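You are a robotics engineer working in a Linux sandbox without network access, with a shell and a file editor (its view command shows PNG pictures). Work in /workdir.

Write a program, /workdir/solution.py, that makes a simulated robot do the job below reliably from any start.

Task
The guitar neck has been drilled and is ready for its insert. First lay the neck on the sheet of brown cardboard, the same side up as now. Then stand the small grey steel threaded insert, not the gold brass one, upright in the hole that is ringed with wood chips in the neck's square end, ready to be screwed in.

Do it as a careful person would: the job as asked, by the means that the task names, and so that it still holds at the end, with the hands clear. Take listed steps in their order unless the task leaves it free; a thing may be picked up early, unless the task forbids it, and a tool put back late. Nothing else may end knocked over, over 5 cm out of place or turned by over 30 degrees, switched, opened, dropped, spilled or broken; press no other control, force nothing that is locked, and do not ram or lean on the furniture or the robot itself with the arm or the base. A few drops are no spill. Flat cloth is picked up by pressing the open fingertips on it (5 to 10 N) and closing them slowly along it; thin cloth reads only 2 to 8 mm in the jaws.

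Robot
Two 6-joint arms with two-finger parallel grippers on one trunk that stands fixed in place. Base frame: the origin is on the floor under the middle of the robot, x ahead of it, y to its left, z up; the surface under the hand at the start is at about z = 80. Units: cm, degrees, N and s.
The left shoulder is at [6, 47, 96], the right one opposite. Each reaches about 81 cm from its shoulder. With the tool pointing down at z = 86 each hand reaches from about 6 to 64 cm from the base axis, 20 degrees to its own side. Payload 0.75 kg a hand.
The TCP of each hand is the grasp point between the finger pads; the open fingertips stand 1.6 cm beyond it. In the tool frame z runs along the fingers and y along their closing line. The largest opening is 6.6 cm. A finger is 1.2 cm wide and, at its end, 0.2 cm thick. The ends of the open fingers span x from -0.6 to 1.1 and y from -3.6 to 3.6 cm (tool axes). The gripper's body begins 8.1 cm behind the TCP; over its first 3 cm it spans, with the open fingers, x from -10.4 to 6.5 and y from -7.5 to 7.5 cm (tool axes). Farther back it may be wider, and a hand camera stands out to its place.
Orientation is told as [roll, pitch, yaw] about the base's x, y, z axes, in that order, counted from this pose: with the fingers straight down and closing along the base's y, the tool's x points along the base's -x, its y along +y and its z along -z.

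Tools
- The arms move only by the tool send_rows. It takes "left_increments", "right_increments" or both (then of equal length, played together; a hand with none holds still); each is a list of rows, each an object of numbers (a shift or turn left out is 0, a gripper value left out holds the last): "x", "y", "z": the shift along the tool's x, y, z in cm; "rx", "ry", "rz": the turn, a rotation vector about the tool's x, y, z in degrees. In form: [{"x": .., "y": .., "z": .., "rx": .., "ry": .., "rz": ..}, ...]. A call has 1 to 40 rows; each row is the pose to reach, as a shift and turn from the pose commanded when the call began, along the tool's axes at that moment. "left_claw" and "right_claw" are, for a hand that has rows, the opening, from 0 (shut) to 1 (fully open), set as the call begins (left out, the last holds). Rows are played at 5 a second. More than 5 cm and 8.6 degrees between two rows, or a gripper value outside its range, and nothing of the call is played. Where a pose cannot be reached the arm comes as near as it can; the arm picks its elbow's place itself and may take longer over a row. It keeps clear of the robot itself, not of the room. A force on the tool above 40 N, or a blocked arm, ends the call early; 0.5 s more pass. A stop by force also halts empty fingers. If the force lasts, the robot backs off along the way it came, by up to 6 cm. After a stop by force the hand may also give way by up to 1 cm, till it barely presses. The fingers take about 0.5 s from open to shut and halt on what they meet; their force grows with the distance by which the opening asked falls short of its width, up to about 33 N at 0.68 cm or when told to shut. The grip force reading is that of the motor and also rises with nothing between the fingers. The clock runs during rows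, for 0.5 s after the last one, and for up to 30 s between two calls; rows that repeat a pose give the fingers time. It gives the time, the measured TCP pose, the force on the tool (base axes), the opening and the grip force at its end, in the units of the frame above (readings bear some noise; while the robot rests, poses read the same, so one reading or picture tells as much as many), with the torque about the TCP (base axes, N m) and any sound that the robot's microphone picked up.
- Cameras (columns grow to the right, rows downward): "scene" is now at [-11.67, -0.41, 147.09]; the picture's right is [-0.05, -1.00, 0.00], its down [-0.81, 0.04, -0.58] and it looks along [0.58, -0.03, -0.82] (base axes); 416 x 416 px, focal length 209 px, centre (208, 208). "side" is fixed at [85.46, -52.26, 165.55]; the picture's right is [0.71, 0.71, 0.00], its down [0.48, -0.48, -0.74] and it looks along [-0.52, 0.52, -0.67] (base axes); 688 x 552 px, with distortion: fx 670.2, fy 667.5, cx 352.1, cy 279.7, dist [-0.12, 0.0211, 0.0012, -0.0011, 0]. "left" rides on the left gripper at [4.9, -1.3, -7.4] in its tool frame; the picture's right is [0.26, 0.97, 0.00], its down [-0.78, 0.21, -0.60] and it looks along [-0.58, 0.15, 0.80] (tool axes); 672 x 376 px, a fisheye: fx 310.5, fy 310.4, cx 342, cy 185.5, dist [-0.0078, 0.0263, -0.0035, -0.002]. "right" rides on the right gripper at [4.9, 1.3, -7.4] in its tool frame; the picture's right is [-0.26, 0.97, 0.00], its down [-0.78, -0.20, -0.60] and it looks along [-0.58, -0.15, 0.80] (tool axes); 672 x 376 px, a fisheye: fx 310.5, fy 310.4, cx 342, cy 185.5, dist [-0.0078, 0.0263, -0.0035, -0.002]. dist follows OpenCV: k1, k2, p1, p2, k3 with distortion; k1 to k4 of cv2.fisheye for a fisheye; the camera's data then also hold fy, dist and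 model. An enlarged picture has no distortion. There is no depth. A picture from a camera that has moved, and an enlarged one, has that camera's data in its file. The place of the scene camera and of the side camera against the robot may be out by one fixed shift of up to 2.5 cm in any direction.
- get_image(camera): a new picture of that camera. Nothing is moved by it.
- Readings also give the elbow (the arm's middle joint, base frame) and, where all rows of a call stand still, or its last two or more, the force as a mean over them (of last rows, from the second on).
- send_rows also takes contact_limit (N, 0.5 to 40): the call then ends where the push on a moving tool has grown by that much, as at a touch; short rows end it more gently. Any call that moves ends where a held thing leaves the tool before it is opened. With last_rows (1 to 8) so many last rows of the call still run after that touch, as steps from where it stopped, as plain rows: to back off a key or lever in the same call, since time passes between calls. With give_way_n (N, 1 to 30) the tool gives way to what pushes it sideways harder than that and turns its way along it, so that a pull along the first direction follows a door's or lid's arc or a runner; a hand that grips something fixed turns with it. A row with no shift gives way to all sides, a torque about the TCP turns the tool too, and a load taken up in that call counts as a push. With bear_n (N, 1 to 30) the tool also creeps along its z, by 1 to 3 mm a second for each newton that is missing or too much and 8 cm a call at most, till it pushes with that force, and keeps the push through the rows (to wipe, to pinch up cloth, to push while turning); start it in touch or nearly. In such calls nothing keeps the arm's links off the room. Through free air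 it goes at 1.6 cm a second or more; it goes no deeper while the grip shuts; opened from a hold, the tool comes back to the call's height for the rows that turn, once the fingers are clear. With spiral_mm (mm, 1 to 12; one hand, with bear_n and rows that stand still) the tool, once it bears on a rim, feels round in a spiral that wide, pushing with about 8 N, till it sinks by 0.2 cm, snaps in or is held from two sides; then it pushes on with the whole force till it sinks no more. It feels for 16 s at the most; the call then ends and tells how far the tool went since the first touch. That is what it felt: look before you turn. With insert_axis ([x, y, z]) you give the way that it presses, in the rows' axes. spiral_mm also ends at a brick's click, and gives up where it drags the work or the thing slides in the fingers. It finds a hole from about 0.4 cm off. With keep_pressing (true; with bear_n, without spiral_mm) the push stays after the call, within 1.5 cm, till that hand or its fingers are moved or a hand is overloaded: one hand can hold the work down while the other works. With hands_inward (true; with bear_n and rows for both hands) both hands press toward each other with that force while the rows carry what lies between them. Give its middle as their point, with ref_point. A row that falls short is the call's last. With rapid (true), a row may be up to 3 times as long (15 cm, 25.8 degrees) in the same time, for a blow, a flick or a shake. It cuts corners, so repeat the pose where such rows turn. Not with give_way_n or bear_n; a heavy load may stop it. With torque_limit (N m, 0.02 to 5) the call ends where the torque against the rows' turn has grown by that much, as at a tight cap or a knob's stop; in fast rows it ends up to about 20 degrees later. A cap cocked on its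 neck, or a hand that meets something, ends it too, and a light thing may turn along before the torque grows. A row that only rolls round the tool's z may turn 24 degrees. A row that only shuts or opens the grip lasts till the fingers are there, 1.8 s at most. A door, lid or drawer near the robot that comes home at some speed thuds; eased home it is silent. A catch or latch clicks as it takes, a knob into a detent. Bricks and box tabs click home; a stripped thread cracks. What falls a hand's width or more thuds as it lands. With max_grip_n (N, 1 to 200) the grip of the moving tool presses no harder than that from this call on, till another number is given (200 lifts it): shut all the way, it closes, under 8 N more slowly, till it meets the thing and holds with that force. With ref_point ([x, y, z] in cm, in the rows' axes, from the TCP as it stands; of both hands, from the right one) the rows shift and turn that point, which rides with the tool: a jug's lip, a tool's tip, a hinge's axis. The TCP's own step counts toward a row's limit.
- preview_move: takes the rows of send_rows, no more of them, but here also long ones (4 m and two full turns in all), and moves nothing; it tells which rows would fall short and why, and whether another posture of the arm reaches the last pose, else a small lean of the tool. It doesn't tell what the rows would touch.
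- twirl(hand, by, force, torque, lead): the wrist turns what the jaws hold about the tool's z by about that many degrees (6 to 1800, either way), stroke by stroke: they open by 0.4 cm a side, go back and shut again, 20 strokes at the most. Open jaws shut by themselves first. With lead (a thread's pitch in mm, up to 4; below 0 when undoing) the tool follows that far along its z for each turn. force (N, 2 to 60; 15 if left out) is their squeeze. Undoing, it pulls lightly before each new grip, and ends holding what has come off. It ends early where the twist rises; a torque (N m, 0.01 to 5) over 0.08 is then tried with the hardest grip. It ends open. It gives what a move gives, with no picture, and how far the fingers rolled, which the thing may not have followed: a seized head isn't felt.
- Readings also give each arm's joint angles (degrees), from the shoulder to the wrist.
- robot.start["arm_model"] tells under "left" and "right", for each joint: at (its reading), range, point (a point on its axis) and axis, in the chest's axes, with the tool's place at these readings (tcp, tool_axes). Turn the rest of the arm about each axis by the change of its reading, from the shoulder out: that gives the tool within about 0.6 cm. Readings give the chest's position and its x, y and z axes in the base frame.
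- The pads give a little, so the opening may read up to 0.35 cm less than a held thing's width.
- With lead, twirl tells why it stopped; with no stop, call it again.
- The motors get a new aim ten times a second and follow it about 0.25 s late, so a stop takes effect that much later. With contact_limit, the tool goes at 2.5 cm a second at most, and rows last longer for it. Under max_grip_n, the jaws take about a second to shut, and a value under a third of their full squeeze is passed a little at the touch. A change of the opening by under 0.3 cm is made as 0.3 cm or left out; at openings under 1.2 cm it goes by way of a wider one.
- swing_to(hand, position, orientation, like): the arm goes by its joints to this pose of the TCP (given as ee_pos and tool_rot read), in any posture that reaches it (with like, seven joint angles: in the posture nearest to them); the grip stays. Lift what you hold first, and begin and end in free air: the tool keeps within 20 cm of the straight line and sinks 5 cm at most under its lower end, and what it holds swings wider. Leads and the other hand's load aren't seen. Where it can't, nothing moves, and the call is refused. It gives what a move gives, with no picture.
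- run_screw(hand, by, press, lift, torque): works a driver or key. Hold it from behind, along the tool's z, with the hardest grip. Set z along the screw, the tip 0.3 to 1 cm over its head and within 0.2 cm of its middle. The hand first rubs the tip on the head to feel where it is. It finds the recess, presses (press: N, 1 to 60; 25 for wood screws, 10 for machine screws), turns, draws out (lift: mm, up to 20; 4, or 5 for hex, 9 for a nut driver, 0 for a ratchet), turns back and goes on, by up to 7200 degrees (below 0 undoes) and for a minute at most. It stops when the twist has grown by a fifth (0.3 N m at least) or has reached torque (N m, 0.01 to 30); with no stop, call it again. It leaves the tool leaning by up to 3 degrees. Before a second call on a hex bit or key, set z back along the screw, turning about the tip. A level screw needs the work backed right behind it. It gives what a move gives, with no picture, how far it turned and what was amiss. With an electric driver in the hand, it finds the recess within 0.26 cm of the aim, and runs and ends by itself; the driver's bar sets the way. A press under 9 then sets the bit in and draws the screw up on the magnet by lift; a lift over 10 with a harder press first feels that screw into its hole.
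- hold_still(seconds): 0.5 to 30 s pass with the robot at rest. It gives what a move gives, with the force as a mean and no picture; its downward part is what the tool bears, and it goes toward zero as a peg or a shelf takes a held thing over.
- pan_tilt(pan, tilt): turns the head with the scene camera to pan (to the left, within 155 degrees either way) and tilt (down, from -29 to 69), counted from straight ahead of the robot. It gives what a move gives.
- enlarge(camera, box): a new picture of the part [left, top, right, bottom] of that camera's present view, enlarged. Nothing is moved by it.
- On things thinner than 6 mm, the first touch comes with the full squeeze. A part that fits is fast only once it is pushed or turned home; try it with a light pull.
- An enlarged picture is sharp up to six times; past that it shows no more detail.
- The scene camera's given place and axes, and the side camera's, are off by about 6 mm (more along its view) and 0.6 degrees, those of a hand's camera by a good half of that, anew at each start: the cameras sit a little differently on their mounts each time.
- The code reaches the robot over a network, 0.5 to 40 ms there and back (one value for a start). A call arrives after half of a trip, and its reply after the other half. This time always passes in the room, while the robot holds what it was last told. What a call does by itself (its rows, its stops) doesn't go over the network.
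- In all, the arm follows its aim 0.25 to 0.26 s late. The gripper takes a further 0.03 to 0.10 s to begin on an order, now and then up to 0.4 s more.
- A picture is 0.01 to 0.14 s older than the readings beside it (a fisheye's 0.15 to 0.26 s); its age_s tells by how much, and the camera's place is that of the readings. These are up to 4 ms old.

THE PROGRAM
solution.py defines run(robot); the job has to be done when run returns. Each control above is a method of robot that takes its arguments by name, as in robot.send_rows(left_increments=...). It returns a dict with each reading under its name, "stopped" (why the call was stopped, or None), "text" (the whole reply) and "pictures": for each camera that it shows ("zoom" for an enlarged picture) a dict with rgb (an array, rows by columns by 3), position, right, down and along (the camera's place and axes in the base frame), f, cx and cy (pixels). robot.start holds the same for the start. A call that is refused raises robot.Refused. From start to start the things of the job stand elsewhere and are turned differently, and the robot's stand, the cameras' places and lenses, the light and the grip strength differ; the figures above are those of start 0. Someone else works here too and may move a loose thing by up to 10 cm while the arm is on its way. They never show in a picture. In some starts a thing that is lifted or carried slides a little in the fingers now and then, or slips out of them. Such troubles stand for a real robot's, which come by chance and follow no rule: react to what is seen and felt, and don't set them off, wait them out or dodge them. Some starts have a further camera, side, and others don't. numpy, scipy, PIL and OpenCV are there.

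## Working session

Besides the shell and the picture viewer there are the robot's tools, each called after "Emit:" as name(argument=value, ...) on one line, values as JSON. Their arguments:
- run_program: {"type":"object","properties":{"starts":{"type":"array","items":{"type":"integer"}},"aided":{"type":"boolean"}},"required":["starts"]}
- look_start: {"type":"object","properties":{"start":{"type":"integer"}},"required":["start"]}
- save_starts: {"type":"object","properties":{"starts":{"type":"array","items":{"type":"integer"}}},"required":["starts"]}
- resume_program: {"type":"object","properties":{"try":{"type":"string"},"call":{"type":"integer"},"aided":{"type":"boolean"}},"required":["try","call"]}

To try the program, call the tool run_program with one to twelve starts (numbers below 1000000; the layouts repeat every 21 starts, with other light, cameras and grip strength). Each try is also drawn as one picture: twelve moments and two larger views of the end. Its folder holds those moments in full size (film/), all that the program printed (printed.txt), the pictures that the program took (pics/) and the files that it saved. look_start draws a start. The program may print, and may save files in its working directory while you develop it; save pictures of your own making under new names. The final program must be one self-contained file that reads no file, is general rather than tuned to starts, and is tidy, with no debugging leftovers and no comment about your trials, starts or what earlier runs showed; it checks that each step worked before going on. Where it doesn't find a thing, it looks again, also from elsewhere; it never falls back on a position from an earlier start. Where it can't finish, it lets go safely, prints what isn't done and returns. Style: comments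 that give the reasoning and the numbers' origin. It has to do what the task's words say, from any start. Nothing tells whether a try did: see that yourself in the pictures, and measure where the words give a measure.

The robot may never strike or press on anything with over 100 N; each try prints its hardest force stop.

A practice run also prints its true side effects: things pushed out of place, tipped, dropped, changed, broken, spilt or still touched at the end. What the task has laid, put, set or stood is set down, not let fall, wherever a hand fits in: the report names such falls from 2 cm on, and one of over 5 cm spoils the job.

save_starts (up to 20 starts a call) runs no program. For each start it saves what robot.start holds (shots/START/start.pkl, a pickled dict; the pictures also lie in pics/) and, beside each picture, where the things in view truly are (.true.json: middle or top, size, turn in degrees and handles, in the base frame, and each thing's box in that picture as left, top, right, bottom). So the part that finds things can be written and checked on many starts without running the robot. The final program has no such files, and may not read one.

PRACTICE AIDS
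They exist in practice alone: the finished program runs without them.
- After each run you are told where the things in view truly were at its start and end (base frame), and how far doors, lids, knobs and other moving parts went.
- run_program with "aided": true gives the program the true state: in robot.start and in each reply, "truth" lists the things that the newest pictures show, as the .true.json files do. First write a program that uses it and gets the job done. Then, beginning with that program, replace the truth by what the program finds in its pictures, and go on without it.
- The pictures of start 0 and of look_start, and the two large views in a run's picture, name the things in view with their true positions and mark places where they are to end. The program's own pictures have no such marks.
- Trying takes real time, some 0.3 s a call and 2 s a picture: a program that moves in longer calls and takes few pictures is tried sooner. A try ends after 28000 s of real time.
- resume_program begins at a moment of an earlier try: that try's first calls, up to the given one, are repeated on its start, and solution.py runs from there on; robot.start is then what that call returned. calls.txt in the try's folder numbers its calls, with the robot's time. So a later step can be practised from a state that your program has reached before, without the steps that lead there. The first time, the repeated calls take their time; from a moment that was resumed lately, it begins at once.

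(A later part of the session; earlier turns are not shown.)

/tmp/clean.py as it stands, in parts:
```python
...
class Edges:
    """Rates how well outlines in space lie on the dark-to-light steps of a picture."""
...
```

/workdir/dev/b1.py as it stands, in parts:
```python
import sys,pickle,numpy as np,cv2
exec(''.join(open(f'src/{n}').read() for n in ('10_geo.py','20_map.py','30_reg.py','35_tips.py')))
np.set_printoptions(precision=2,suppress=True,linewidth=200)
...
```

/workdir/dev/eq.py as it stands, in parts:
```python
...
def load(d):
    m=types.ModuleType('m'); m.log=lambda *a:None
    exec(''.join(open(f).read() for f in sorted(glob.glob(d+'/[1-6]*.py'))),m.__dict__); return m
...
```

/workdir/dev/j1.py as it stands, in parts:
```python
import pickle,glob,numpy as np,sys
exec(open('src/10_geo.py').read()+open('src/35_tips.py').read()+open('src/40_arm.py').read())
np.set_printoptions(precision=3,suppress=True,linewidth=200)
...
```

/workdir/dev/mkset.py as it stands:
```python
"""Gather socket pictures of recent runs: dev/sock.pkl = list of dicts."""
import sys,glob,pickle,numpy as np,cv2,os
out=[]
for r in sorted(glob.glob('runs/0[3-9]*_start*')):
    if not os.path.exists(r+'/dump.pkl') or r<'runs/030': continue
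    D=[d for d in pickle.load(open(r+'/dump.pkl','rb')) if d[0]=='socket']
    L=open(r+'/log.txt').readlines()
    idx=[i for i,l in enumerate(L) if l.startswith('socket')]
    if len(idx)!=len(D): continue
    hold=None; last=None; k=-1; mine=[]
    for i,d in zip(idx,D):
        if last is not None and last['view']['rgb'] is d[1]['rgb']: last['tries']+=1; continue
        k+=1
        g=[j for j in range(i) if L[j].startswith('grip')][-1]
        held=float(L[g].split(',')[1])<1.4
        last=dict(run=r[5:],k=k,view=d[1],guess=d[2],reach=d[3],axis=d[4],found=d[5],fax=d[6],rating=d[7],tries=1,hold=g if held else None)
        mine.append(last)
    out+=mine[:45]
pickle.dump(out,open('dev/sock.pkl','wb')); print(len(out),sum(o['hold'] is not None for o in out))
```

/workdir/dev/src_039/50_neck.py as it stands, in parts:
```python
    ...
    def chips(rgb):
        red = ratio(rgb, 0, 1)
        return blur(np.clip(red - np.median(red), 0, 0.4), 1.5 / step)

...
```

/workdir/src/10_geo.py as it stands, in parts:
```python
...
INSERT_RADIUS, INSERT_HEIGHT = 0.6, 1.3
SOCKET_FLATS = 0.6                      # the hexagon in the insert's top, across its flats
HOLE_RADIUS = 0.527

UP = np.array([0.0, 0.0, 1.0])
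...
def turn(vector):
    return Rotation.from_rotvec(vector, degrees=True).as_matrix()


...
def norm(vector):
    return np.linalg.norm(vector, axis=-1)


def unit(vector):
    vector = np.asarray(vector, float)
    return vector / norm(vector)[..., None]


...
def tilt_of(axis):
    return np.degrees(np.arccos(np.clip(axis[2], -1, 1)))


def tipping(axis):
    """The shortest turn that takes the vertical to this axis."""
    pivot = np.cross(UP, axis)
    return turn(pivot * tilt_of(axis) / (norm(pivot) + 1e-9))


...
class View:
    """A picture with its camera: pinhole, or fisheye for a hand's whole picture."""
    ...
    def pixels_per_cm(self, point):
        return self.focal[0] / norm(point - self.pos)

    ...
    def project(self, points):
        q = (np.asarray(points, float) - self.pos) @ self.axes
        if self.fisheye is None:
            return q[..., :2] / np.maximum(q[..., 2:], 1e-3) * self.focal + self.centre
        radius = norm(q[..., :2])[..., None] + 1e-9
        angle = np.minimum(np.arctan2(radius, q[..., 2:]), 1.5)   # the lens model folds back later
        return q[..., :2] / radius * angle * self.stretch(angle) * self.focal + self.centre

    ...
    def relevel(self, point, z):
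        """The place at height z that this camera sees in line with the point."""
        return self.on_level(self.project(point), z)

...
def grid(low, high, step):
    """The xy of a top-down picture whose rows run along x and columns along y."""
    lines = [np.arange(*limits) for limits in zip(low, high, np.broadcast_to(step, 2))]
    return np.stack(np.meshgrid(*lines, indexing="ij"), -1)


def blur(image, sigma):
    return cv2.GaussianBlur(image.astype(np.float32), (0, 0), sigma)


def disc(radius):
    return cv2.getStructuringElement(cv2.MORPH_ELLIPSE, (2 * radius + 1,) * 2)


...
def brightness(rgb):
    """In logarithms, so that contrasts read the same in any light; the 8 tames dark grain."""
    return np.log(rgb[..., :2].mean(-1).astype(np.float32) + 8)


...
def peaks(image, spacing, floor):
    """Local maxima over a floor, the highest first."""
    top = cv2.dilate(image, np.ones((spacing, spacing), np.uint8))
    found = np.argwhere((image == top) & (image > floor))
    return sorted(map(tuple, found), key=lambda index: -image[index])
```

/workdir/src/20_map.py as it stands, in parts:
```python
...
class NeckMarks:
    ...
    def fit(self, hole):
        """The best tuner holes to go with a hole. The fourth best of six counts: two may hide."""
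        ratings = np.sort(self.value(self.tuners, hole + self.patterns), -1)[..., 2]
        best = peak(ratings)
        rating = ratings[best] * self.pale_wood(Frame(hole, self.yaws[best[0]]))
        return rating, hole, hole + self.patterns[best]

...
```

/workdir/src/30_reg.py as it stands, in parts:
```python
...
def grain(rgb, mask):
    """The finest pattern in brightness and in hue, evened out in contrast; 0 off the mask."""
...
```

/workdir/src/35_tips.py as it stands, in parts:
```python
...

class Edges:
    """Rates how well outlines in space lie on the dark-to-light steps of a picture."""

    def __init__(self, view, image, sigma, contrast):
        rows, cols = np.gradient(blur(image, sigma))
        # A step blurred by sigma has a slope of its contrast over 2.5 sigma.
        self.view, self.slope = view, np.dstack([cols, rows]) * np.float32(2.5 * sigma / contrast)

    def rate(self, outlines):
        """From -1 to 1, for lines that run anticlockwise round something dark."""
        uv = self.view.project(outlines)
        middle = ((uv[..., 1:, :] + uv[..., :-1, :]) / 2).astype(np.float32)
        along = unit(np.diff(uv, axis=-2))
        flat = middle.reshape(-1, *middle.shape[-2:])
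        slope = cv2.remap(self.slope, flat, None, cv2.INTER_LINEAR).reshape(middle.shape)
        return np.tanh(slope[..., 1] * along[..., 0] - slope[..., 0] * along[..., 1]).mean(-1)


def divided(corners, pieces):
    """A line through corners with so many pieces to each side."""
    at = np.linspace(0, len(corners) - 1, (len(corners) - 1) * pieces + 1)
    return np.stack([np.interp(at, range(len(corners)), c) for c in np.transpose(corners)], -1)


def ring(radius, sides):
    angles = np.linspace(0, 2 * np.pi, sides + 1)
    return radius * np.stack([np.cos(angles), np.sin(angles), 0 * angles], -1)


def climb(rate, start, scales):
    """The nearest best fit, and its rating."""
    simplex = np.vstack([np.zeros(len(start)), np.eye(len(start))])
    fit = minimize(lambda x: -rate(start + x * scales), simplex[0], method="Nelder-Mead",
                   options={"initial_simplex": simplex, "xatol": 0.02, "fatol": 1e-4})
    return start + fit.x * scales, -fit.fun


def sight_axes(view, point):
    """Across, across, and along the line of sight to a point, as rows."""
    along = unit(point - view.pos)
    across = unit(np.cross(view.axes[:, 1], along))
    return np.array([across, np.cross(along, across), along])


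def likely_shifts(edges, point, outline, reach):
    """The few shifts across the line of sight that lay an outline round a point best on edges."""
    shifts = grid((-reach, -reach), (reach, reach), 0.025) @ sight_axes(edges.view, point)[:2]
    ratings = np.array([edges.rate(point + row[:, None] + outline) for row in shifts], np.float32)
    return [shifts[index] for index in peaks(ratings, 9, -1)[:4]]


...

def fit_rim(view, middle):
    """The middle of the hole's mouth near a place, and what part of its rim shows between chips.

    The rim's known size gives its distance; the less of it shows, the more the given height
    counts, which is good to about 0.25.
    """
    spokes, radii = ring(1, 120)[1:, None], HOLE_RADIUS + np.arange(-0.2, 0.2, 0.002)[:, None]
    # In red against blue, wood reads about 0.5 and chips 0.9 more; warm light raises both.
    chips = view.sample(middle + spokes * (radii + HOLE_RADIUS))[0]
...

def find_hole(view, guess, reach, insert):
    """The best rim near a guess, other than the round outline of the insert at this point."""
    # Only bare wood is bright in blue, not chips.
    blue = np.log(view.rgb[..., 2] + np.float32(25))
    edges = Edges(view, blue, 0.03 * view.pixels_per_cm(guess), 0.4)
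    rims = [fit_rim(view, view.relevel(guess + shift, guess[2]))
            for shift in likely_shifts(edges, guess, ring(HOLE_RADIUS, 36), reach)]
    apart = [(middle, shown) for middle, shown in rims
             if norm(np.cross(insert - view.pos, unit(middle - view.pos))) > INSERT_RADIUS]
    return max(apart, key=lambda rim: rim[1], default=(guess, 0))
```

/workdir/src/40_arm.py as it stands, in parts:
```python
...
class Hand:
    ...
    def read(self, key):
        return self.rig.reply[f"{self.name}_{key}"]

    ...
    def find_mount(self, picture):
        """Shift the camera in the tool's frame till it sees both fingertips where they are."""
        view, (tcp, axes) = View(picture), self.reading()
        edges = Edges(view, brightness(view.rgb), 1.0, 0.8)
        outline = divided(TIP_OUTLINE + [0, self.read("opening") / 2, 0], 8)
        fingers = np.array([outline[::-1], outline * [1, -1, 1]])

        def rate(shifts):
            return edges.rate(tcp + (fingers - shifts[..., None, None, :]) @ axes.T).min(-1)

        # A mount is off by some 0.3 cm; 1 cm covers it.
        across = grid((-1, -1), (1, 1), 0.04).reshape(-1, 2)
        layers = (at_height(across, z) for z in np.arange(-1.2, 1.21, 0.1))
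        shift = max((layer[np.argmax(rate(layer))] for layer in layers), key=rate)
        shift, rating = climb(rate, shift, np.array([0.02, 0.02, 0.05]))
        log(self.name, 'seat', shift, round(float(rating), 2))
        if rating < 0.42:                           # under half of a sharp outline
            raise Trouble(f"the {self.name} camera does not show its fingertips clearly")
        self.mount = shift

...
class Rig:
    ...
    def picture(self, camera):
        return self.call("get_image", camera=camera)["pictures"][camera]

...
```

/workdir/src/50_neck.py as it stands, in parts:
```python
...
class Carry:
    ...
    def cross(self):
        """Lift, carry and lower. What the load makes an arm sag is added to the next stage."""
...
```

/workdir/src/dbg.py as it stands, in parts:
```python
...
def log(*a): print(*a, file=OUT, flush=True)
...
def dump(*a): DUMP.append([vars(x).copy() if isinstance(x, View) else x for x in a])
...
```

```bash
cd /workdir && python3 - <<'E'
import pickle,numpy as np
exec(''.join(open(f'src/{n}').read() for n in ('10_geo.py',)))
s=open('dev/mkset.py').read()
s=s.replace("    out+=mine[:45]","""    for m in mine[:45]:
        v=View.__new__(View); v.__dict__.update(m['view'])
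        c=v.project(m['guess']); h=(m['reach']+0.85)*v.pixels_per_cm(m['guess'])
        lo=np.clip(c-h,0,v.rgb.shape[0]-50).astype(int); hi=np.clip(c+h,50,v.rgb.shape[1]).astype(int)
        if v.fisheye is None: m['view']=dict(m['view'],rgb=v.rgb[lo[1]:hi[1],lo[0]:hi[0]].copy(),centre=v.centre-lo)
        out.append(m)""").replace("out=[]","out=[]; exec(open('src/10_geo.py').read())")
open('dev/mkset.py','w').write(s)
E
python3 dev/mkset.py; ls -la dev/sock.pkl
cat > dev/new_tips.py <<'E'
FACE_RADIUS = 0.455
class Borders:
    """Like Edges, but for steps of either sign and in any colour, faint ones as good as strong."""

    def __init__(self, view, sigma):
        rows, cols = np.gradient(blur(np.log(view.rgb + np.float32(8)), sigma), axis=(0, 1))
        # As complex numbers, opposite slopes have the same square. Steps under 0.05 are grain.
        square = ((cols + 1j * rows) ** 2).mean(-1)
        square /= cv2.dilate(np.abs(square), disc(round(2 * sigma))) + (FLOOR / 2.5 / sigma) ** 2
        self.view, self.field = view, np.dstack([square.real, square.imag])

    def rate(self, outlines):
        uv = self.view.project(outlines)
        middle = ((uv[..., 1:, :] + uv[..., :-1, :]) / 2).astype(np.float32)
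        along = unit(np.diff(uv, axis=-2))
        flat = middle.reshape(-1, *middle.shape[-2:])
        field = cv2.remap(self.field, flat, None, cv2.INTER_LINEAR).reshape(middle.shape)
        return -(field @ [1, 1j] * (along @ [1, -1j]) ** 2).real.mean((-1, -2))
FLOOR=0.05

def find_socket(view, guess, reach, axis):
    sight, tipped = sight_axes(view, guess), tipping(axis)
    # A slanting view squeezes the face, and needs finer edges.
    scale = view.pixels_per_cm(guess) * max(-sight[2] @ axis, 0.2) ** 0.5
    stages = [Borders(view, max(width * scale, 1.2)) for width in (0.035, 0.017, 0)]
    face = np.array([divided(ring(SOCKET_FLATS / np.sqrt(3), 6), 10), ring(FACE_RADIUS, 60)])
    rings = np.array([ring(0.53 * SOCKET_FLATS, 18), ring(FACE_RADIUS, 18)])
    fits = []

    def axes(x):
        return tipped @ turn([x[4], x[5], 0]) @ turn(x[3] * UP)

    def outline(x):
        return guess + x[:3] @ sight + face @ axes(x).T

    shifts = grid((-reach, -reach), (reach, reach), 0.025) @ sight[:2]
    ratings = np.array([stages[0].rate(guess + row[:, None, None] + rings @ tipped.T) for row in shifts], np.float32)
    for shift in [shifts[index] for index in peaks(ratings, 9, -1)[:4]]:
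        spins = [np.r_[sight @ shift, angle, 0, 0] for angle in range(0, 60, 6)]
        x = max(spins, key=lambda x: stages[0].rate(outline(x)))
        scales = np.array([0.02, 0.02, 0.4, 4, 3, 3])
        for edges in stages:
            x, rating = climb(lambda x, edges=edges: edges.rate(outline(x)), x, scales)
            scales = scales / 2
        fits.append((rating * (abs(x[2]) < 1.5 + reach), x))
    rating, x = max(fits, key=lambda fit: fit[0])
    return guess + x[:3] @ sight, axes(x) @ UP, rating
E
cat > dev/b2.py <<'E'
import sys,pickle,numpy as np,cv2,time,multiprocessing as mp
cv2.setNumThreads(1)
exec(''.join(open(f'src/{n}').read() for n in ('10_geo.py','20_map.py','30_reg.py','35_tips.py')))
if len(sys.argv)>2 and sys.argv[2]: exec(open(sys.argv[2]).read())
np.set_printoptions(precision=2,suppress=True,linewidth=200)
def V(d):
    v=View.__new__(View); v.__dict__.update(d); return v
S=pickle.load(open('dev/sock.pkl','rb'))
def f(i):
    s=S[i]; return find_socket(V(s['view']),s['guess'],s['reach'],s['axis'])
if __name__=='__main__':
    t=time.time()
    with mp.Pool(2) as p: R=p.map(f,range(len(S)),8)
    pickle.dump(R,open(sys.argv[1],'wb')); print(time.time()-t)
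E
cat > dev/b3.py <<'E'
import sys,pickle,numpy as np,collections
exec(open('src/10_geo.py').read())
np.set_printoptions(precision=2,suppress=True,linewidth=200)
S=pickle.load(open('dev/sock.pkl','rb')); R=pickle.load(open(sys.argv[1],'rb'))
H=collections.defaultdict(list)
for s,r in zip(S,R):
    s['new']=r; s['old']=(s['found'],s['fax'],s['rating']); s['ppc']=s['view']['focal'][0]/norm(s['guess']-s['view']['pos'])
    if s['hold'] is not None: H[s['run'],s['hold']].append(s)
def dist(s,w): return norm(s[w][0]-s['view']['pos'])
def slant(s,w): return np.degrees(np.arccos(unit(s['view']['pos']-s[w][0])@s[w][1]))
for w in ('old','new'):
    e=[(dist(s,w)-np.median([dist(t,w) for t in h]),slant(s,w)-np.median([slant(t,w) for t in h]),s['ppc']) for h in H.values() if len(h)>2 for s in h]
    e=np.array(e)
    for name,m in (('close',e[:,2]>120),('wide',e[:,2]<=120)):
        print(w,name,m.sum(),'depth',np.percentile(e[m,0],[0,1,5,50,95,99,100]),'slant',np.percentile(e[m,1],[0,1,5,95,99,100]))
print('ratings',np.percentile([r[2] for r in R],[1,5,10,25,50,75,95]))
g=[s for s in S if s['old'][2]>.9]
print('new-old depth',np.percentile([dist(s,'new')-dist(s,'old') for s in g],[0,1,5,25,50,75,95,99,100]))
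lim=float(sys.argv[2])
for s in S:
    d=norm(s['new'][0]-s['old'][0])
    if (s['old'][2]>.68)!=(s['new'][2]>lim) or (d>.3 and s['new'][2]>lim):
        print(f"{s['run']}:{s['k']} {'H' if s['hold'] else 's'} ppc{s['ppc']:.0f} old {s['old'][2]:.2f} new {s['new'][2]:.2f} apart {d:.2f} fromguess {norm(s['new'][0]-s['guess']):.2f} tilt {tilt_of(s['new'][1]):.0f}")
E
OMP_NUM_THREADS=1 OPENBLAS_NUM_THREADS=1 python3 dev/b2.py dev/r1.pkl dev/new_tips.py && python3 dev/b3.py dev/r1.pkl 0.5 | head -90
```

```text
929 472
-rw-r--r-- 1 agent agent 625412633 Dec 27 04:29 dev/sock.pkl
100.53073263168335
old close 287 depth [-0.6  -0.55 -0.23 -0.01  0.02  0.08  0.43] slant [-2.81 -2.02 -0.5   0.49  2.43  2.9 ]
old wide 139 depth [-0.09 -0.07 -0.04  0.06  0.26  0.51  0.55] slant [-2.24 -2.08 -0.74  0.62  0.75  1.02]
new close 287 depth [-0.34 -0.13 -0.05 -0.    0.01  0.03  0.04] slant [-3.43 -1.45 -0.33  0.19  0.44  0.62]
new wide 139 depth [-0.05 -0.03 -0.02  0.02  0.09  0.14  0.15] slant [-0.5  -0.45 -0.36  0.46  0.63  0.73]
ratings [0.12 0.22 0.59 0.73 0.76 0.79 0.82]
new-old depth [-0.97 -0.54 -0.24 -0.06  0.    0.03  0.07  0.1   2.36]
030_start15:0 s ppc93 old 0.96 new 0.48 apart 0.09 fromguess 0.87 tilt 10
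030_start15:4 H ppc76 old 0.97 new 0.72 apart 0.84 fromguess 0.10 tilt 1
030_start15:6 H ppc153 old 0.89 new 0.78 apart 0.71 fromguess 0.01 tilt 0
030_start15:7 H ppc155 old 0.88 new 0.78 apart 0.53 fromguess 0.71 tilt 3
030_start15:8 H ppc156 old 0.88 new 0.77 apart 0.57 fromguess 0.52 tilt 4
030_start15:10 H ppc173 old 0.93 new 0.49 apart 0.30 fromguess 0.16 tilt 14
030_start18:3 H ppc170 old 0.90 new 0.47 apart 1.46 fromguess 1.63 tilt 1
030_start18:4 H ppc170 old 0.95 new 0.73 apart 0.69 fromguess 0.69 tilt 3
030_start18:5 s ppc172 old 0.89 new 0.61 apart 0.68 fromguess 0.70 tilt 3
030_start20:0 s ppc94 old 0.49 new 0.89 apart 4.82 fromguess 3.32 tilt 48
032_start109:0 s ppc92 old 0.69 new 0.26 apart 1.61 fromguess 2.73 tilt 4
032_start109:2 s ppc163 old 0.95 new 0.42 apart 0.07 fromguess 0.12 tilt 8
034_start102:3 H ppc170 old 0.67 new 0.59 apart 1.41 fromguess 1.77 tilt 2
034_start102:4 s ppc171 old 0.85 new 0.54 apart 0.83 fromguess 0.86 tilt 1
034_start102:8 H ppc171 old 0.89 new 0.66 apart 2.08 fromguess 0.25 tilt 3
034_start102:9 H ppc173 old 0.90 new 0.57 apart 1.17 fromguess 0.46 tilt 3
034_start102:10 s ppc174 old 0.81 new 0.58 apart 2.84 fromguess 1.68 tilt 2
034_start102:15 H ppc78 old 0.98 new 0.73 apart 0.33 fromguess 0.02 tilt 1
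034_start104:0 s ppc94 old 0.89 new 0.43 apart 0.47 fromguess 0.81 tilt 10
035_start102:2 s ppc93 old 0.96 new 0.36 apart 2.36 fromguess 1.99 tilt 6
035_start107:4 s ppc98 old 0.71 new 0.49 apart 2.83 fromguess 1.91 tilt 1
035_start107:5 s ppc96 old 0.80 new 0.45 apart 2.49 fromguess 2.44 tilt 1
035_start107:11 s ppc97 old 0.79 new 0.47 apart 3.33 fromguess 2.31 tilt 1
040_start200:0 s ppc91 old 0.94 new 0.47 apart 0.52 fromguess 0.72 tilt 3
040_start200:4 s ppc92 old 0.92 new 0.47 apart 0.79 fromguess 0.79 tilt 2
043_start221:3 s ppc167 old 0.92 new 0.45 apart 0.02 fromguess 0.12 tilt 7
046_start214:0 s ppc94 old 0.95 new 0.46 apart 0.05 fromguess 1.00 tilt 9
046_start227:0 s ppc93 old 0.10 new 0.78 apart 4.21 fromguess 2.26 tilt 22
047_start217:0 s ppc95 old 0.96 new 0.46 apart 0.04 fromguess 0.95 tilt 12
047_start217:4 H ppc77 old 0.96 new 0.71 apart 0.97 fromguess 0.06 tilt 0
047_start217:5 H ppc155 old 0.86 new 0.80 apart 0.62 fromguess 1.04 tilt 3
047_start217:6 H ppc157 old 0.86 new 0.79 apart 0.53 fromguess 0.60 tilt 3
047_start217:7 H ppc155 old 0.86 new 0.79 apart 0.61 fromguess 0.54 tilt 3
047_start217:8 H ppc155 old 0.86 new 0.79 apart 0.63 fromguess 0.61 tilt 3
047_start219:0 s ppc94 old 0.95 new 0.48 apart 0.21 fromguess 1.09 tilt 10
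047_start219:4 H ppc76 old 0.97 new 0.72 apart 0.56 fromguess 0.01 tilt 1
047_start219:6 H ppc77 old 0.96 new 0.74 apart 0.63 fromguess 0.08 tilt 2
047_start219:15 s ppc94 old 0.96 new 0.46 apart 0.16 fromguess 1.34 tilt 11
047_start219:19 H ppc76 old 0.97 new 0.71 apart 0.65 fromguess 0.11 tilt 1
047_start219:20 H ppc156 old 0.89 new 0.80 apart 0.44 fromguess 0.70 tilt 3
047_start219:21 H ppc78 old 0.96 new 0.72 apart 0.66 fromguess 0.38 tilt 2
047_start219:30 s ppc95 old 0.95 new 0.44 apart 0.20 fromguess 1.40 tilt 11
047_start219:36 H ppc150 old 0.89 new 0.79 apart 0.55 fromguess 0.04 tilt 0
047_start223:6 H ppc170 old 0.69 new 0.71 apart 1.33 fromguess 0.06 tilt 1
047_start223:12 H ppc170 old 0.48 new 0.68 apart 1.60 fromguess 0.09 tilt 1
047_start223:18 H ppc170 old 0.51 new 0.69 apart 1.82 fromguess 0.06 tilt 1
047_start223:24 H ppc169 old 0.46 new 0.67 apart 1.73 fromguess 0.08 tilt 2
047_start223:30 H ppc168 old 0.52 new 0.68 apart 1.12 fromguess 0.10 tilt 1
047_start223:36 H ppc168 old 0.40 new 0.70 apart 0.99 fromguess 0.05 tilt 1
047_start223:42 H ppc170 old 0.53 new 0.63 apart 1.62 fromguess 0.05 tilt 0
047_start224:4 H ppc75 old 0.97 new 0.71 apart 0.54 fromguess 0.09 tilt 1
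047_start224:6 H ppc152 old 0.89 new 0.79 apart 0.56 fromguess 0.05 tilt 1
047_start224:8 H ppc150 old 0.91 new 0.78 apart 0.54 fromguess 0.05 tilt 0
047_start224:9 H ppc152 old 0.89 new 0.79 apart 0.50 fromguess 0.52 tilt 3
047_start224:13 H ppc148 old 0.97 new 0.78 apart 0.43 fromguess 0.02 tilt 0
047_start224:14 H ppc148 old 0.97 new 0.79 apart 0.42 fromguess 0.43 tilt 1
047_start224:15 H ppc149 old 0.97 new 0.78 apart 0.40 fromguess 0.38 tilt 0
047_start224:16 H ppc150 old 0.94 new 0.80 apart 0.38 fromguess 0.38 tilt 0
047_start224:21 s ppc170 old 0.94 new 0.43 apart 0.33 fromguess 0.30 tilt 4
047_start225:0 s ppc94 old 0.95 new 0.48 apart 0.04 fromguess 1.34 tilt 12
047_start225:4 H ppc74 old 0.98 new 0.70 apart 0.45 fromguess 0.07 tilt 0
047_start225:5 H ppc150 old 0.95 new 0.79 apart 0.39 fromguess 0.55 tilt 0
047_start225:6 H ppc151 old 0.97 new 0.79 apart 0.41 fromguess 0.40 tilt 0
047_start225:8 H ppc169 old 0.95 new 0.77 apart 0.40 fromguess 0.16 tilt 1
047_start225:9 H ppc153 old 0.95 new 0.80 apart 0.40 fromguess 0.39 tilt 1
047_start225:10 H ppc151 old 0.95 new 0.79 apart 0.40 fromguess 0.43 tilt 1
047_start225:12 H ppc168 old 0.92 new 0.77 apart 0.39 fromguess 0.14 tilt 1
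047_start225:13 H ppc151 old 0.95 new 0.79 apart 0.45 fromguess 0.42 tilt 1
047_start225:14 H ppc151 old 0.94 new 0.79 apart 0.41 fromguess 0.44 tilt 1
047_start225:16 H ppc168 old 0.95 new 0.77 apart 0.40 fromguess 0.14 tilt 1
047_start225:17 H ppc151 old 0.95 new 0.79 apart 0.40 fromguess 0.39 tilt 1
047_start225:18 H ppc152 old 0.95 new 0.80 apart 0.39 fromguess 0.40 tilt 1
047_start225:20 H ppc169 old 0.92 new 0.78 apart 0.43 fromguess 0.17 tilt 0
047_start225:21 H ppc152 old 0.93 new 0.80 apart 0.44 fromguess 0.44 tilt 0
047_start225:23 s ppc169 old 0.90 new 0.75 apart 0.49 fromguess 0.07 tilt 1
```

```bash
cd /workdir && python3 - <<'E'
s=open('dev/new_tips.py').read()
head=s[:s.index('def find_socket')]
body='''
def find_socket(view, guess, reach, axis):
    sight, tipped = sight_axes(view, guess), tipping(axis)
    scale = view.pixels_per_cm(guess) * max(-sight[2] @ axis, 0.2) ** 0.5
    dark = Edges(view, brightness(view.rgb), 0.035 * scale, 0.3)
    rough, middling, fine = [Borders(view, max(width * scale, 1.2)) for width in WIDTHS]
    face = np.array([divided(ring(SOCKET_FLATS / np.sqrt(3), 6), 10), ring(FACE_RADIUS, 60)])
    rings = np.array([ring(0.53 * SOCKET_FLATS, 18), ring(FACE_RADIUS, 18)])
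    fits = []

    def axes(x):
        return tipped @ turn([x[4], x[5], 0]) @ turn(x[3] * UP)

    def outline(x):
        return guess + x[:3] @ sight + face @ axes(x).T

    def first(o):
        return W * dark.rate(o[..., 0, :, :]) + W2 * rough.rate(o)

    shifts = grid((-reach, -reach), (reach, reach), 0.025) @ sight[:2]
    ratings = np.array([first(guess + row[:, None, None] + rings @ tipped.T) for row in shifts], np.float32)
    for shift in [shifts[index] for index in peaks(ratings, 9, -1)[:4]]:
        spins = [np.r_[sight @ shift, angle, 0, 0] for angle in range(0, 60, 6)]
        x = max(spins, key=lambda x: first(outline(x)))
        scales = np.array([0.02, 0.02, 0.4, 4, 3, 3])
        for rate in (first, middling.rate, fine.rate):
            x, rating = climb(lambda x, rate=rate: rate(outline(x)), x, scales)
            scales = scales / 2
        fits.append((rating * (abs(x[2]) < 1.5 + reach) * (norm(x[4:]) < 25), x))
    rating, x = max(fits, key=lambda fit: fit[0])
    return guess + x[:3] @ sight, axes(x) @ UP, rating
'''
for n,cfg in dict(a='WIDTHS=(.025,.015,0);W=1;W2=1',b='WIDTHS=(.025,.015,0);W=0;W2=1',c='WIDTHS=(.025,.017,0);W=1;W2=0').items():
    open(f'dev/tips_{n}.py','w').write(head+cfg+'\n'+body)
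E
cat > dev/b4.py <<'E'
import sys,pickle,numpy as np
exec(open('src/10_geo.py').read())
S=pickle.load(open('dev/sock.pkl','rb')); names=sys.argv[1:]
import glob
A={n:pickle.load(open(n,'rb')) for n in glob.glob('dev/r?.pkl')}
best=[max((R[i] for R in A.values() if tilt_of(tipping(S[i]['axis']).T@R[i][1])<25 or R[i][2]<.5),key=lambda r:r[2],default=(0,0,0)) for i in range(len(S))]
print('best hist',np.histogram([b[2] for b in best],np.arange(0,1.01,.05))[0])
for n in names:
    bad=[(s,r,b) for s,r,b in zip(S,A[n],best) if b[2]>.52 and (norm(r[0]-b[0])>.1 or r[2]<b[2]-.08)]
    print(n,len(bad),' '.join(f"{s['run'][4:]}:{s['k']}({r[2]:.2f}/{b[2]:.2f},{norm(r[0]-b[0]):.1f})" for s,r,b in bad[:14]))
print('middling:',' '.join(f"{s['run']}:{s['k']}({b[2]:.2f},{s['rating']:.2f})" for s,b in zip(S,best) if .36<b[2]<.62))
E
export OMP_NUM_THREADS=1 OPENBLAS_NUM_THREADS=1; for n in a b c; do python3 dev/b2.py dev/r$n.pkl dev/tips_$n.py; done; python3 dev/b4.py dev/r1.pkl dev/r[abc].pkl
```

```text
127.14814114570618
122.728595495224
138.71326088905334
best hist [  2   2   9  18  18   9   1   0   1   6   3   6   8  52 225 360 200   9
   0   0]
dev/r1.pkl 25 start15:0(0.48/0.72,0.1) start15:10(0.49/0.78,0.2) start18:3(0.47/0.55,1.7) start109:2(0.42/0.68,0.1) start102:4(0.54/0.55,0.8) start102:9(0.57/0.57,0.2) start102:10(0.58/0.58,0.7) start104:0(0.43/0.66,0.5) start102:1(0.28/0.88,0.4) start102:2(0.36/0.89,3.7) start102:3(0.38/0.52,0.9) start102:5(0.25/0.89,0.8) start102:6(0.30/0.87,1.9) start102:7(0.27/0.88,1.2)
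dev/ra.pkl 11 start18:4(0.52/0.74,0.7) start18:5(0.49/0.61,0.7) start102:3(0.54/0.59,1.5) start102:8(0.57/0.66,0.9) start102:9(0.50/0.57,0.4) start102:10(0.46/0.58,1.6) start102:1(0.49/0.88,0.2) start102:2(0.48/0.89,3.5) start102:6(0.47/0.87,0.8) start102:7(0.47/0.88,1.0) start227:0(0.16/0.78,1.2)
dev/rb.pkl 16 start15:10(0.49/0.78,0.2) start18:3(0.49/0.55,0.3) start102:3(0.55/0.59,1.3) start102:8(0.54/0.66,0.2) start104:0(0.43/0.66,0.5) start102:1(0.28/0.88,0.4) start102:2(0.29/0.89,1.3) start102:3(0.31/0.52,0.3) start102:5(0.32/0.89,3.0) start102:6(0.30/0.87,1.9) start102:7(0.30/0.88,1.6) start102:9(0.31/0.87,3.6) start200:4(0.48/0.73,0.9) start242:0(0.49/0.72,0.8)
dev/rc.pkl 14 start18:3(0.52/0.55,0.2) start18:4(0.52/0.74,0.7) start18:5(0.49/0.61,0.6) start102:3(0.54/0.59,1.3) start102:8(0.58/0.66,0.2) start102:9(0.50/0.57,0.6) start102:10(0.48/0.58,1.0) start102:3(0.49/0.52,4.2) start102:5(0.87/0.89,0.8) start102:9(0.86/0.87,1.7) start227:0(0.16/0.78,2.9) start223:24(0.36/0.67,0.7) start223:30(0.15/0.68,1.5) start223:42(0.17/0.63,1.5)
middling: 030_start18:3(0.55,0.90) 030_start18:5(0.61,0.89) 034_start102:2(0.56,0.92) 034_start102:3(0.59,0.67) 034_start102:4(0.55,0.85) 034_start102:7(0.56,0.91) 034_start102:9(0.57,0.90) 034_start102:10(0.58,0.81) 035_start102:0(0.46,0.59) 035_start102:3(0.52,0.61) 035_start102:4(0.48,0.60) 035_start102:8(0.46,0.62) 035_start107:1(0.45,0.58) 035_start107:4(0.49,0.71) 035_start107:5(0.45,0.80) 035_start107:11(0.47,0.79) 036_start101:0(0.56,0.91) 046_start214:0(0.62,0.95)
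```

```bash
cd /workdir && cat > dev/b5.py <<'E'
import sys,pickle,numpy as np,cv2
exec(''.join(open(f'src/{n}').read() for n in ('10_geo.py','30_reg.py','35_tips.py')))
def V(d):
    v=View.__new__(View); v.__dict__.update(d); return v
S=pickle.load(open('dev/sock.pkl','rb')); R=pickle.load(open(sys.argv[1],'rb'))
tiles=[];Z=300
for a in sys.argv[2:]:
    i=[i for i,s in enumerate(S) if f"{s['run']}:{s['k']}"==a][0]; s=S[i]; v=V(s['view']); r=R[i]
    im=(255*(v.rgb/255.)**0.7).astype(np.uint8)
    cv2.polylines(im,[v.project(r[0]+ring(0.455,24)@tipping(r[1]).T).astype(np.int32)],True,(0,255,0),1)
    cv2.drawMarker(im,tuple(int(x) for x in v.project(s['guess'])),(0,255,255),cv2.MARKER_CROSS,12,1)
    im=cv2.resize(im,(Z,Z),interpolation=cv2.INTER_AREA)
    sl=np.degrees(np.arccos(unit(v.pos-s['guess'])@s['axis']))
    cv2.putText(im,a.replace('start','')+f' {r[2]:.2f} sl{sl:.0f}',(5,20),0,.6,(255,255,255),2); tiles.append(im)
while len(tiles)%5: tiles.append(0*tiles[0])
cv2.imwrite('v/m.png',np.vstack([np.hstack(tiles[i:i+5]) for i in range(0,len(tiles),5)])[...,::-1])
E
python3 dev/b5.py dev/ra.pkl 030_start18:3 030_start18:4 030_start18:5 034_start102:3 034_start102:8 034_start102:10 035_start102:1 035_start102:2 035_start107:4 046_start227:0
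```

```text
(no output)
```

View /workdir/v/m.png

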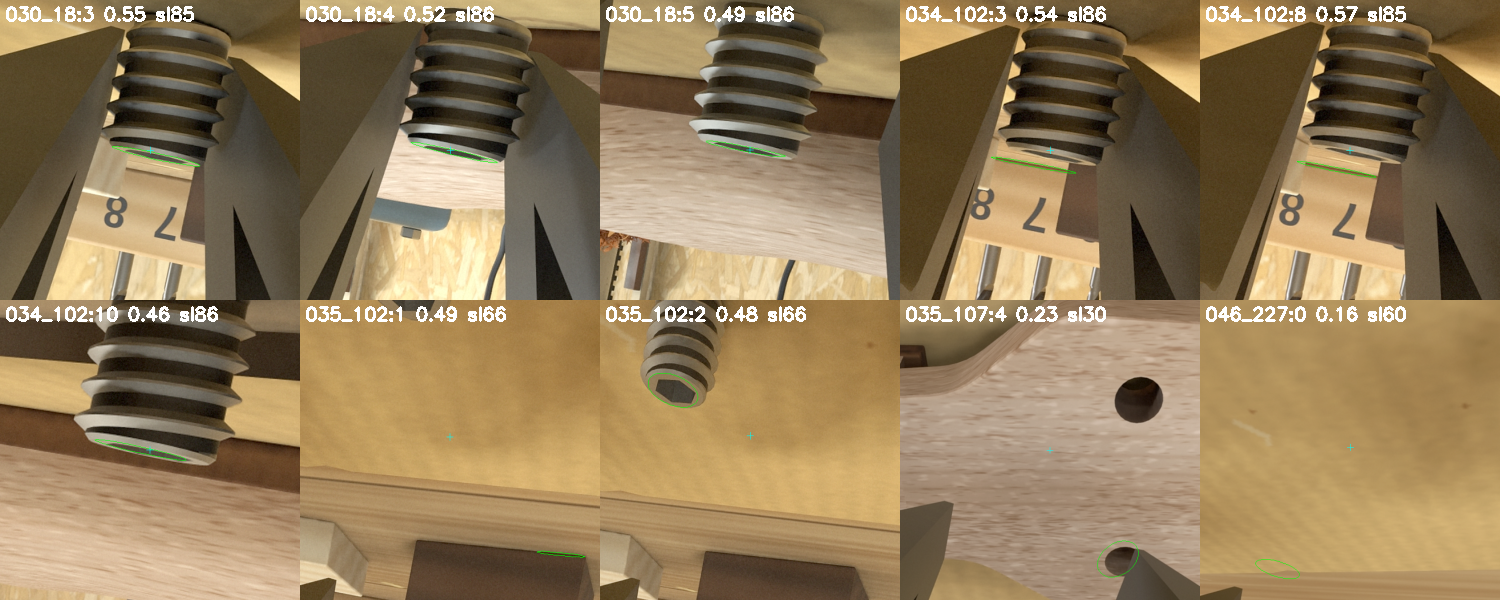

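```bash
cd /workdir && python3 - <<'E'
s=open('dev/new_tips.py').read()
head=s[:s.index('def find_socket')]
body='''
def find_socket(view, guess, reach, axis):
    sight, tipped = sight_axes(view, guess), tipping(axis)
    scale = view.pixels_per_cm(guess) * max(-sight[2] @ axis, 0.2) ** 0.5
    face = np.array([divided(ring(SOCKET_FLATS / np.sqrt(3), 6), 10), ring(FACE_RADIUS, 60)])
    rings = np.array([ring(0.53 * SOCKET_FLATS, 18), ring(FACE_RADIUS, 18)])
    fits = []
    def rater(w1, w2, k1, k2):
        dark = Edges(view, brightness(view.rgb), max(w1 * scale, 1.2), 0.3)
        b = Borders(view, max(w2 * scale, 1.2))
        return lambda o: (k1 * dark.rate(o[..., 0, :, :]) if k1 else 0) + (k2 * b.rate(o) if k2 else 0)
    stages = [rater(*c) for c in CFG]

    def axes(x):
        return tipped @ turn([x[4], x[5], 0]) @ turn(x[3] * UP)

    def outline(x):
        return guess + x[:3] @ sight + face @ axes(x).T

    shifts = grid((-reach, -reach), (reach, reach), 0.025) @ sight[:2]
    ratings = np.array([stages[0](guess + row[:, None, None] + rings @ tipped.T) for row in shifts], np.float32)
    for shift in [shifts[index] for index in peaks(ratings, 9, -1)[:NC]]:
      for depth in DEPTHS:
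        spins = [np.r_[sight @ shift * (1 + depth / norm(guess - view.pos)) + depth * UP, angle, 0, 0] for angle in range(0, 60, 6)]
        x = max(spins, key=lambda x: stages[0](outline(x)))
        scales = np.array([0.02, 0.02, 0.4, 4, 3, 3])
        for rate in stages:
            x, rating = climb(lambda x, rate=rate: rate(outline(x)), x, scales)
            scales = scales / 2
        fits.append((rating * (abs(x[2]) < 1.5 + reach) * (norm(x[4:]) < 25) * (-sight[2] @ axes(x) @ UP > 0.17), x))
    rating, x = max(fits, key=lambda fit: fit[0])
    return guess + x[:3] @ sight, axes(x) @ UP, rating
'''
for n,cfg in dict(a='CFG=[(.035,.025,1,1),(0,.015,0,1),(0,0,0,1)];NC=4;DEPTHS=[0]',
  d='CFG=[(.035,.025,1,1),(.015,.015,1,1),(0,0,0,1)];NC=4;DEPTHS=[0]',
  e='CFG=[(.03,.03,1,1),(.015,.015,1,1),(0,0,0,1)];NC=4;DEPTHS=[0]',
  f='CFG=[(.03,.03,1,1),(.015,.015,1,1),(0,0,0,1)];NC=3;DEPTHS=[-.7,.7]',
  g='CFG=[(.025,.025,1,1),(.012,.012,1,1),(0,0,0,1)];NC=4;DEPTHS=[0]').items():
    open(f'dev/tips_{n}.py','w').write(head+cfg+'\n'+body)
E
cat > dev/b6.py <<'E'
import sys,pickle,numpy as np,cv2,time,multiprocessing as mp,glob
cv2.setNumThreads(1)
exec(''.join(open(f'src/{n}').read() for n in ('10_geo.py','20_map.py','30_reg.py','35_tips.py')))
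def V(d):
    v=View.__new__(View); v.__dict__.update(d); return v
S=pickle.load(open('dev/sock.pkl','rb'))
A=[pickle.load(open(n,'rb')) for n in ('dev/r1.pkl','dev/ra.pkl','dev/rb.pkl','dev/rc.pkl')]
T={}
for i,s in enumerate(S):
    c=[R[i] for R in A if unit(s['view']['pos']-R[i][0])@R[i][1]>.2 and tilt_of(R[i][1])<20 and R[i][2]>.6]
    if c: T[i]=max(c,key=lambda r:r[2])
def f(i):
    s=S[i]; v=V(s['view']); t=T[i]; rng=np.random.default_rng(i); far=s['reach']>1
    sg=sight_axes(v,t[0])
    g=t[0]+rng.uniform(-1,1,3)*[.3,.3,1.2 if far else .6]@sg
    ax=turn(rng.uniform(-1,1,3)*[1,1,0]*(6 if far else 4))@t[1]
    return find_socket(v,g,0.7,ax)
if __name__=='__main__':
  I=[i for i in T if S[i]['reach']>1 or i%3==0 or S[i]['run']=='047_start223']
  for n in sys.argv[1:]:
    if n!='-': exec(open(f'dev/tips_{n}.py').read())
    t=time.time()
    with mp.Pool(2) as p: R=p.map(f,I,8)
    bad=[(S[i],r,T[i]) for i,r in zip(I,R) if norm(r[0]-T[i][0])>.12 or r[2]<T[i][2]-.08]
    print(n,len(I),f'{time.time()-t:.0f}s',len(bad),' '.join(f"{s['run'][9:]}:{s['k']}({r[2]:.2f}/{b[2]:.2f},{norm(r[0]-b[0]):.1f})" for s,r,b in bad[:12]),flush=True)
E
export OMP_NUM_THREADS=1 OPENBLAS_NUM_THREADS=1; python3 dev/b6.py a d e f g
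```

```text
a 368 49s 2 102:5(0.38/0.72,1.9) 223:36(0.32/0.70,1.5)
d 368 51s 3 102:5(0.37/0.72,2.1) 111:7(0.38/0.80,0.2) 223:36(0.32/0.70,1.3)
e 368 57s 3 111:7(0.40/0.80,0.2) 219:30(0.41/0.67,0.2) 223:36(0.31/0.70,1.4)
f 368 76s 1 111:7(0.38/0.80,0.2)
g 368 53s 6 102:5(0.37/0.72,2.1) 105:6(0.42/0.73,1.2) 111:7(0.40/0.80,0.2) 242:0(0.51/0.72,0.2) 219:30(0.43/0.67,0.3) 223:36(0.50/0.70,0.2)
```

```bash
cd /workdir && cp -r src dev/src_047 && python3 - <<'E'
p='src/35_tips.py'; s=open(p).read()
old=s[s.index('class Edges:'):s.index('def divided(')]
new='''def slopes(image, sigma):
    """As complex numbers. A blurred step's slope is its height over 2.5 sigma; that is undone."""
    rows, cols = np.gradient(blur(image, sigma), axis=(0, 1))
    return (cols + 1j * rows) * (2.5 * sigma)


class Edges:
    """Rates how well outlines in space lie on the dark-to-light steps of a picture."""

    def __init__(self, view, field):
        self.view, self.field = view, np.dstack([field.real, field.imag])

    def rate(self, outlines):
        """From -1 to 1, for lines that run anticlockwise round something dark."""
        uv = self.view.project(outlines)
        middle = ((uv[..., 1:, :] + uv[..., :-1, :]) / 2).astype(np.float32)
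        flat = middle.reshape(-1, *middle.shape[-2:])
        field = cv2.remap(self.field, flat, None, cv2.INTER_LINEAR).reshape(middle.shape)
        return self.match(field @ [1, 1j], unit(np.diff(uv, axis=-2)) @ [1j, -1]).mean(-1)

    @staticmethod
    def match(slope, outward):
        return np.tanh((slope / outward).real)


class Borders(Edges):
    """Likewise for steps either way and in any colour, faint ones counting as much as strong."""

    def __init__(self, view, sigma):
        # Opposite slopes have the same square. Steps under 0.05 are the camera's grain.
        square = (slopes(np.log(view.rgb + np.float32(8)), sigma) ** 2).mean(-1)
        strongest = cv2.dilate(np.abs(square), disc(round(2 * sigma)))
        super().__init__(view, square / (strongest + 0.05 ** 2))

    @staticmethod
    def match(slope, outward):
        return (slope / outward ** 2).real


'''
s=s.replace(old,new)
old=s[s.index('def likely_shifts('):s.index('def fit_rim(')]
new='''def likely_shifts(rate, sight, reach):
    """The few shifts across the line of sight that rate best."""
    shifts = grid((-reach, -reach), (reach, reach), 0.025) @ sight[:2]
    ratings = np.array([rate(row[:, None]) for row in shifts], np.float32)
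    return [shifts[index] for index in peaks(ratings, 9, -1)[:4]]


def find_socket(view, guess, reach, axis):
    """The insert's round top face with its hexagon: centre, axis, and how well they fit.

    Their known size gives the distance, and their foreshortening gives the tilt. The hexagon's
    darkness only helps to find it: a lit wall inside would make it seem smaller and farther.
    """
    sight, tipped = sight_axes(view, guess), tipping(axis)
    # A slanting view squeezes the face, and needs finer edges.
    scale = view.pixels_per_cm(guess) * max(-sight[2] @ axis, 0.2) ** 0.5
    dark = Edges(view, slopes(brightness(view.rgb), 0.035 * scale) / 0.3)
    rough, middling, fine = (Borders(view, max(width * scale, 1.2)) for width in (0.025, 0.015, 0))
    face = np.array([divided(ring(SOCKET_FLATS / np.sqrt(3), 6), 10), ring(FACE_RADIUS, 60)])
    # Till its spin is known, the hexagon is a circle of its mean radius.
    inner, outer = (guess + ring(r, 18) @ tipped.T for r in (0.53 * SOCKET_FLATS, FACE_RADIUS))

    def rate_roughly(socket, rim):
        return dark.rate(socket) + (rough.rate(socket) + rough.rate(rim)) / 2

    # A fit x is the shift along the three sight axes, the hexagon's spin, and two tilts.
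    def axes(x):
        return tipped @ turn([x[4], x[5], 0]) @ turn(x[3] * UP)

    def outlines(x):
        return guess + x[:3] @ sight + face @ axes(x).T

    stages = (lambda x: rate_roughly(*outlines(x)), lambda x: middling.rate(outlines(x)).mean(),
              lambda x: fine.rate(outlines(x)).mean())
    fits = []
    for shift in likely_shifts(lambda by: rate_roughly(inner + by, outer + by), sight, reach):
        x = max((np.r_[sight @ shift, spin, 0, 0] for spin in range(0, 60, 6)), key=stages[0])
        for halvings, rate in enumerate(stages):
            x, rating = climb(rate, x, np.array([0.02, 0.02, 0.4, 4, 3, 3]) / 2 ** halvings)
        # Seen edge on, the face would fit any straight line.
        sound = abs(x[2]) < 1.5 + reach and norm(x[4:]) < 25 and -sight[2] @ axes(x) @ UP > 0.15
        fits.append((rating * sound, x))
    rating, x = max(fits, key=lambda fit: fit[0])
    return guess + x[:3] @ sight, axes(x) @ UP, rating


'''
s=s.replace(old,new)
old=s[s.index('def find_hole('):]
new='''def find_hole(view, guess, reach, insert):
    """The best rim near a guess, other than the round outlines of the insert at these points."""
    # Only bare wood is bright in blue, not chips.
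    blue = np.log(view.rgb[..., 2] + np.float32(25))
    edges = Edges(view, slopes(blue, 0.03 * view.pixels_per_cm(guess)) / 0.4)
    circle = guess + ring(HOLE_RADIUS, 36)
    shifts = likely_shifts(lambda by: edges.rate(circle + by), sight_axes(view, guess), reach)
    rims = [fit_rim(view, view.relevel(guess + shift, guess[2])) for shift in shifts]
    # A rim that comes out much nearer or farther than the neck's top is of another size.
    sound = [(middle, shown) for middle, shown in rims if abs(middle[2] - guess[2]) < 0.6
             and norm(np.cross(insert - view.pos, unit(middle - view.pos))).min() > INSERT_RADIUS]
    return max(sound, key=lambda rim: rim[1], default=(guess, 0))
'''
s=s.replace(old,new)
open(p,'w').write(s)
p='src/10_geo.py'; s=open(p).read()
s=s.replace("SOCKET_FLATS = 0.6                      # the hexagon in the insert's top, across its flats\n","FACE_RADIUS = 0.455                     # the insert's flat top\nSOCKET_FLATS = 0.6                      # the hexagon in it, across its flats\n")
open(p,'w').write(s)
p='src/40_arm.py'; s=open(p).read()
s=s.replace("edges = Edges(view, brightness(view.rgb), 1.0, 0.8)","edges = Edges(view, slopes(brightness(view.rgb), 1.0) / 0.8)")
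open(p,'w').write(s)
E
export OMP_NUM_THREADS=1 OPENBLAS_NUM_THREADS=1; python3 dev/b2.py dev/rz.pkl; python3 - <<'E'
import pickle,numpy as np,glob,re
exec(open('src/10_geo.py').read())
np.set_printoptions(precision=2,suppress=True,linewidth=200)
S=pickle.load(open('dev/sock.pkl','rb')); R=pickle.load(open('dev/rz.pkl','rb')); A=pickle.load(open('dev/ra.pkl','rb'))
rows=[(r[2],s['rating'],np.degrees(np.arccos(unit(s['view']['pos']-s['guess'])@s['axis'])),s['view']['focal'][0]/norm(s['guess']-s['view']['pos']),f"{s['run']}:{s['k']}") for s,r in zip(S,R)]
print([f"{n} {r:.2f}/{o:.2f} sl{sl:.0f} p{p:.0f}" for r,o,sl,p,n in sorted(rows) if .3<r<.65 and sl<78.5])
print('diff to a',sum(norm(r[0]-a[0])>.05 for r,a in zip(R,A) if a[2]>.6))
print('slant>70',np.array([(sl,r) for r,o,sl,p,n in rows if 70<sl<79]).T)
Z=[]
for r in sorted(glob.glob('runs/0[34]*_start*/log.txt')):
    for l in open(r):
        m=re.match(r'hole \[(.*?)\] \[(.*?)\] ([\d.]+)',l)
        if m and float(m[3])>.2 and '219' not in r: Z.append((float(m[1].split()[2])-83.1,float(m[3]),r[5:18]))
z=np.array([a[0] for a in Z]); print(len(z),np.percentile(z,[0,1,5,25,50,75,95,99,100])); print([a for a in Z if abs(a[0])>.35])
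E
```

```text
152.1266803741455
['030_start15:9 0.32/0.46 sl55 p172', '035_start102:0 0.43/0.59 sl66 p93', '035_start102:8 0.46/0.62 sl67 p93', '035_start102:6 0.47/0.60 sl66 p93', '035_start102:7 0.47/0.61 sl66 p93', '035_start102:4 0.48/0.60 sl66 p93', '035_start102:2 0.48/0.96 sl66 p93', '035_start102:1 0.49/0.63 sl66 p93', '035_start102:3 0.52/0.61 sl66 p93', '036_start101:0 0.56/0.91 sl48 p84', '046_start214:0 0.62/0.95 sl44 p94', '047_start223:42 0.63/0.53 sl40 p170', '038_start2:37 0.64/0.91 sl33 p92', '038_start2:27 0.64/0.89 sl33 p93', '030_start44:16 0.65/0.89 sl36 p96', '046_start228:3 0.65/0.89 sl35 p95']
diff to a 0
slant>70 [[70.38 73.4  73.56 72.91 73.09 72.48 73.13 72.69 72.98 72.58 71.02 71.32 72.24 75.93 71.14 74.91 75.34 74.9  77.62 76.77 70.55 74.41 74.71 75.23 74.48 74.97 74.65 75.36 71.54 73.21 73.44 75.62
  77.21 70.21 70.73 73.57 75.57 74.72 74.09 71.92 71.91 71.64]
 [ 0.78  0.78  0.78  0.78  0.78  0.78  0.79  0.78  0.78  0.78  0.82  0.83  0.8   0.76  0.8   0.81  0.71  0.81  0.73  0.74  0.81  0.81  0.75  0.8   0.81  0.72  0.79  0.81  0.8   0.82  0.73  0.77
   0.75  0.82  0.81  0.78  0.76  0.77  0.7   0.8   0.8   0.7 ]]
304 [-1.2  -0.57 -0.27 -0.05  0.02  0.07  0.17  0.4   1.09]
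[(-1.1999999999999886, 0.28, '030_start16/l'), (1.0900000000000034, 0.33, '030_start18/l'), (0.3500000000000085, 0.42, '030_start18/l'), (0.3500000000000085, 0.4, '030_start18/l'), (0.3500000000000085, 0.36, '030_start18/l'), (-0.9399999999999977, 0.38, '030_start44/l'), (-0.6699999999999875, 0.3, '030_start44/l'), (-0.5699999999999932, 0.32, '030_start44/l'), (-0.44999999999998863, 0.35, '030_start44/l'), (1.0200000000000102, 0.32, '030_start44/l'), (0.730000000000004, 0.26, '030_start44/l'), (-0.39000000000000057, 0.68, '032_start100/'), (0.4000000000000057, 0.44, '037_start2/lo')]
```

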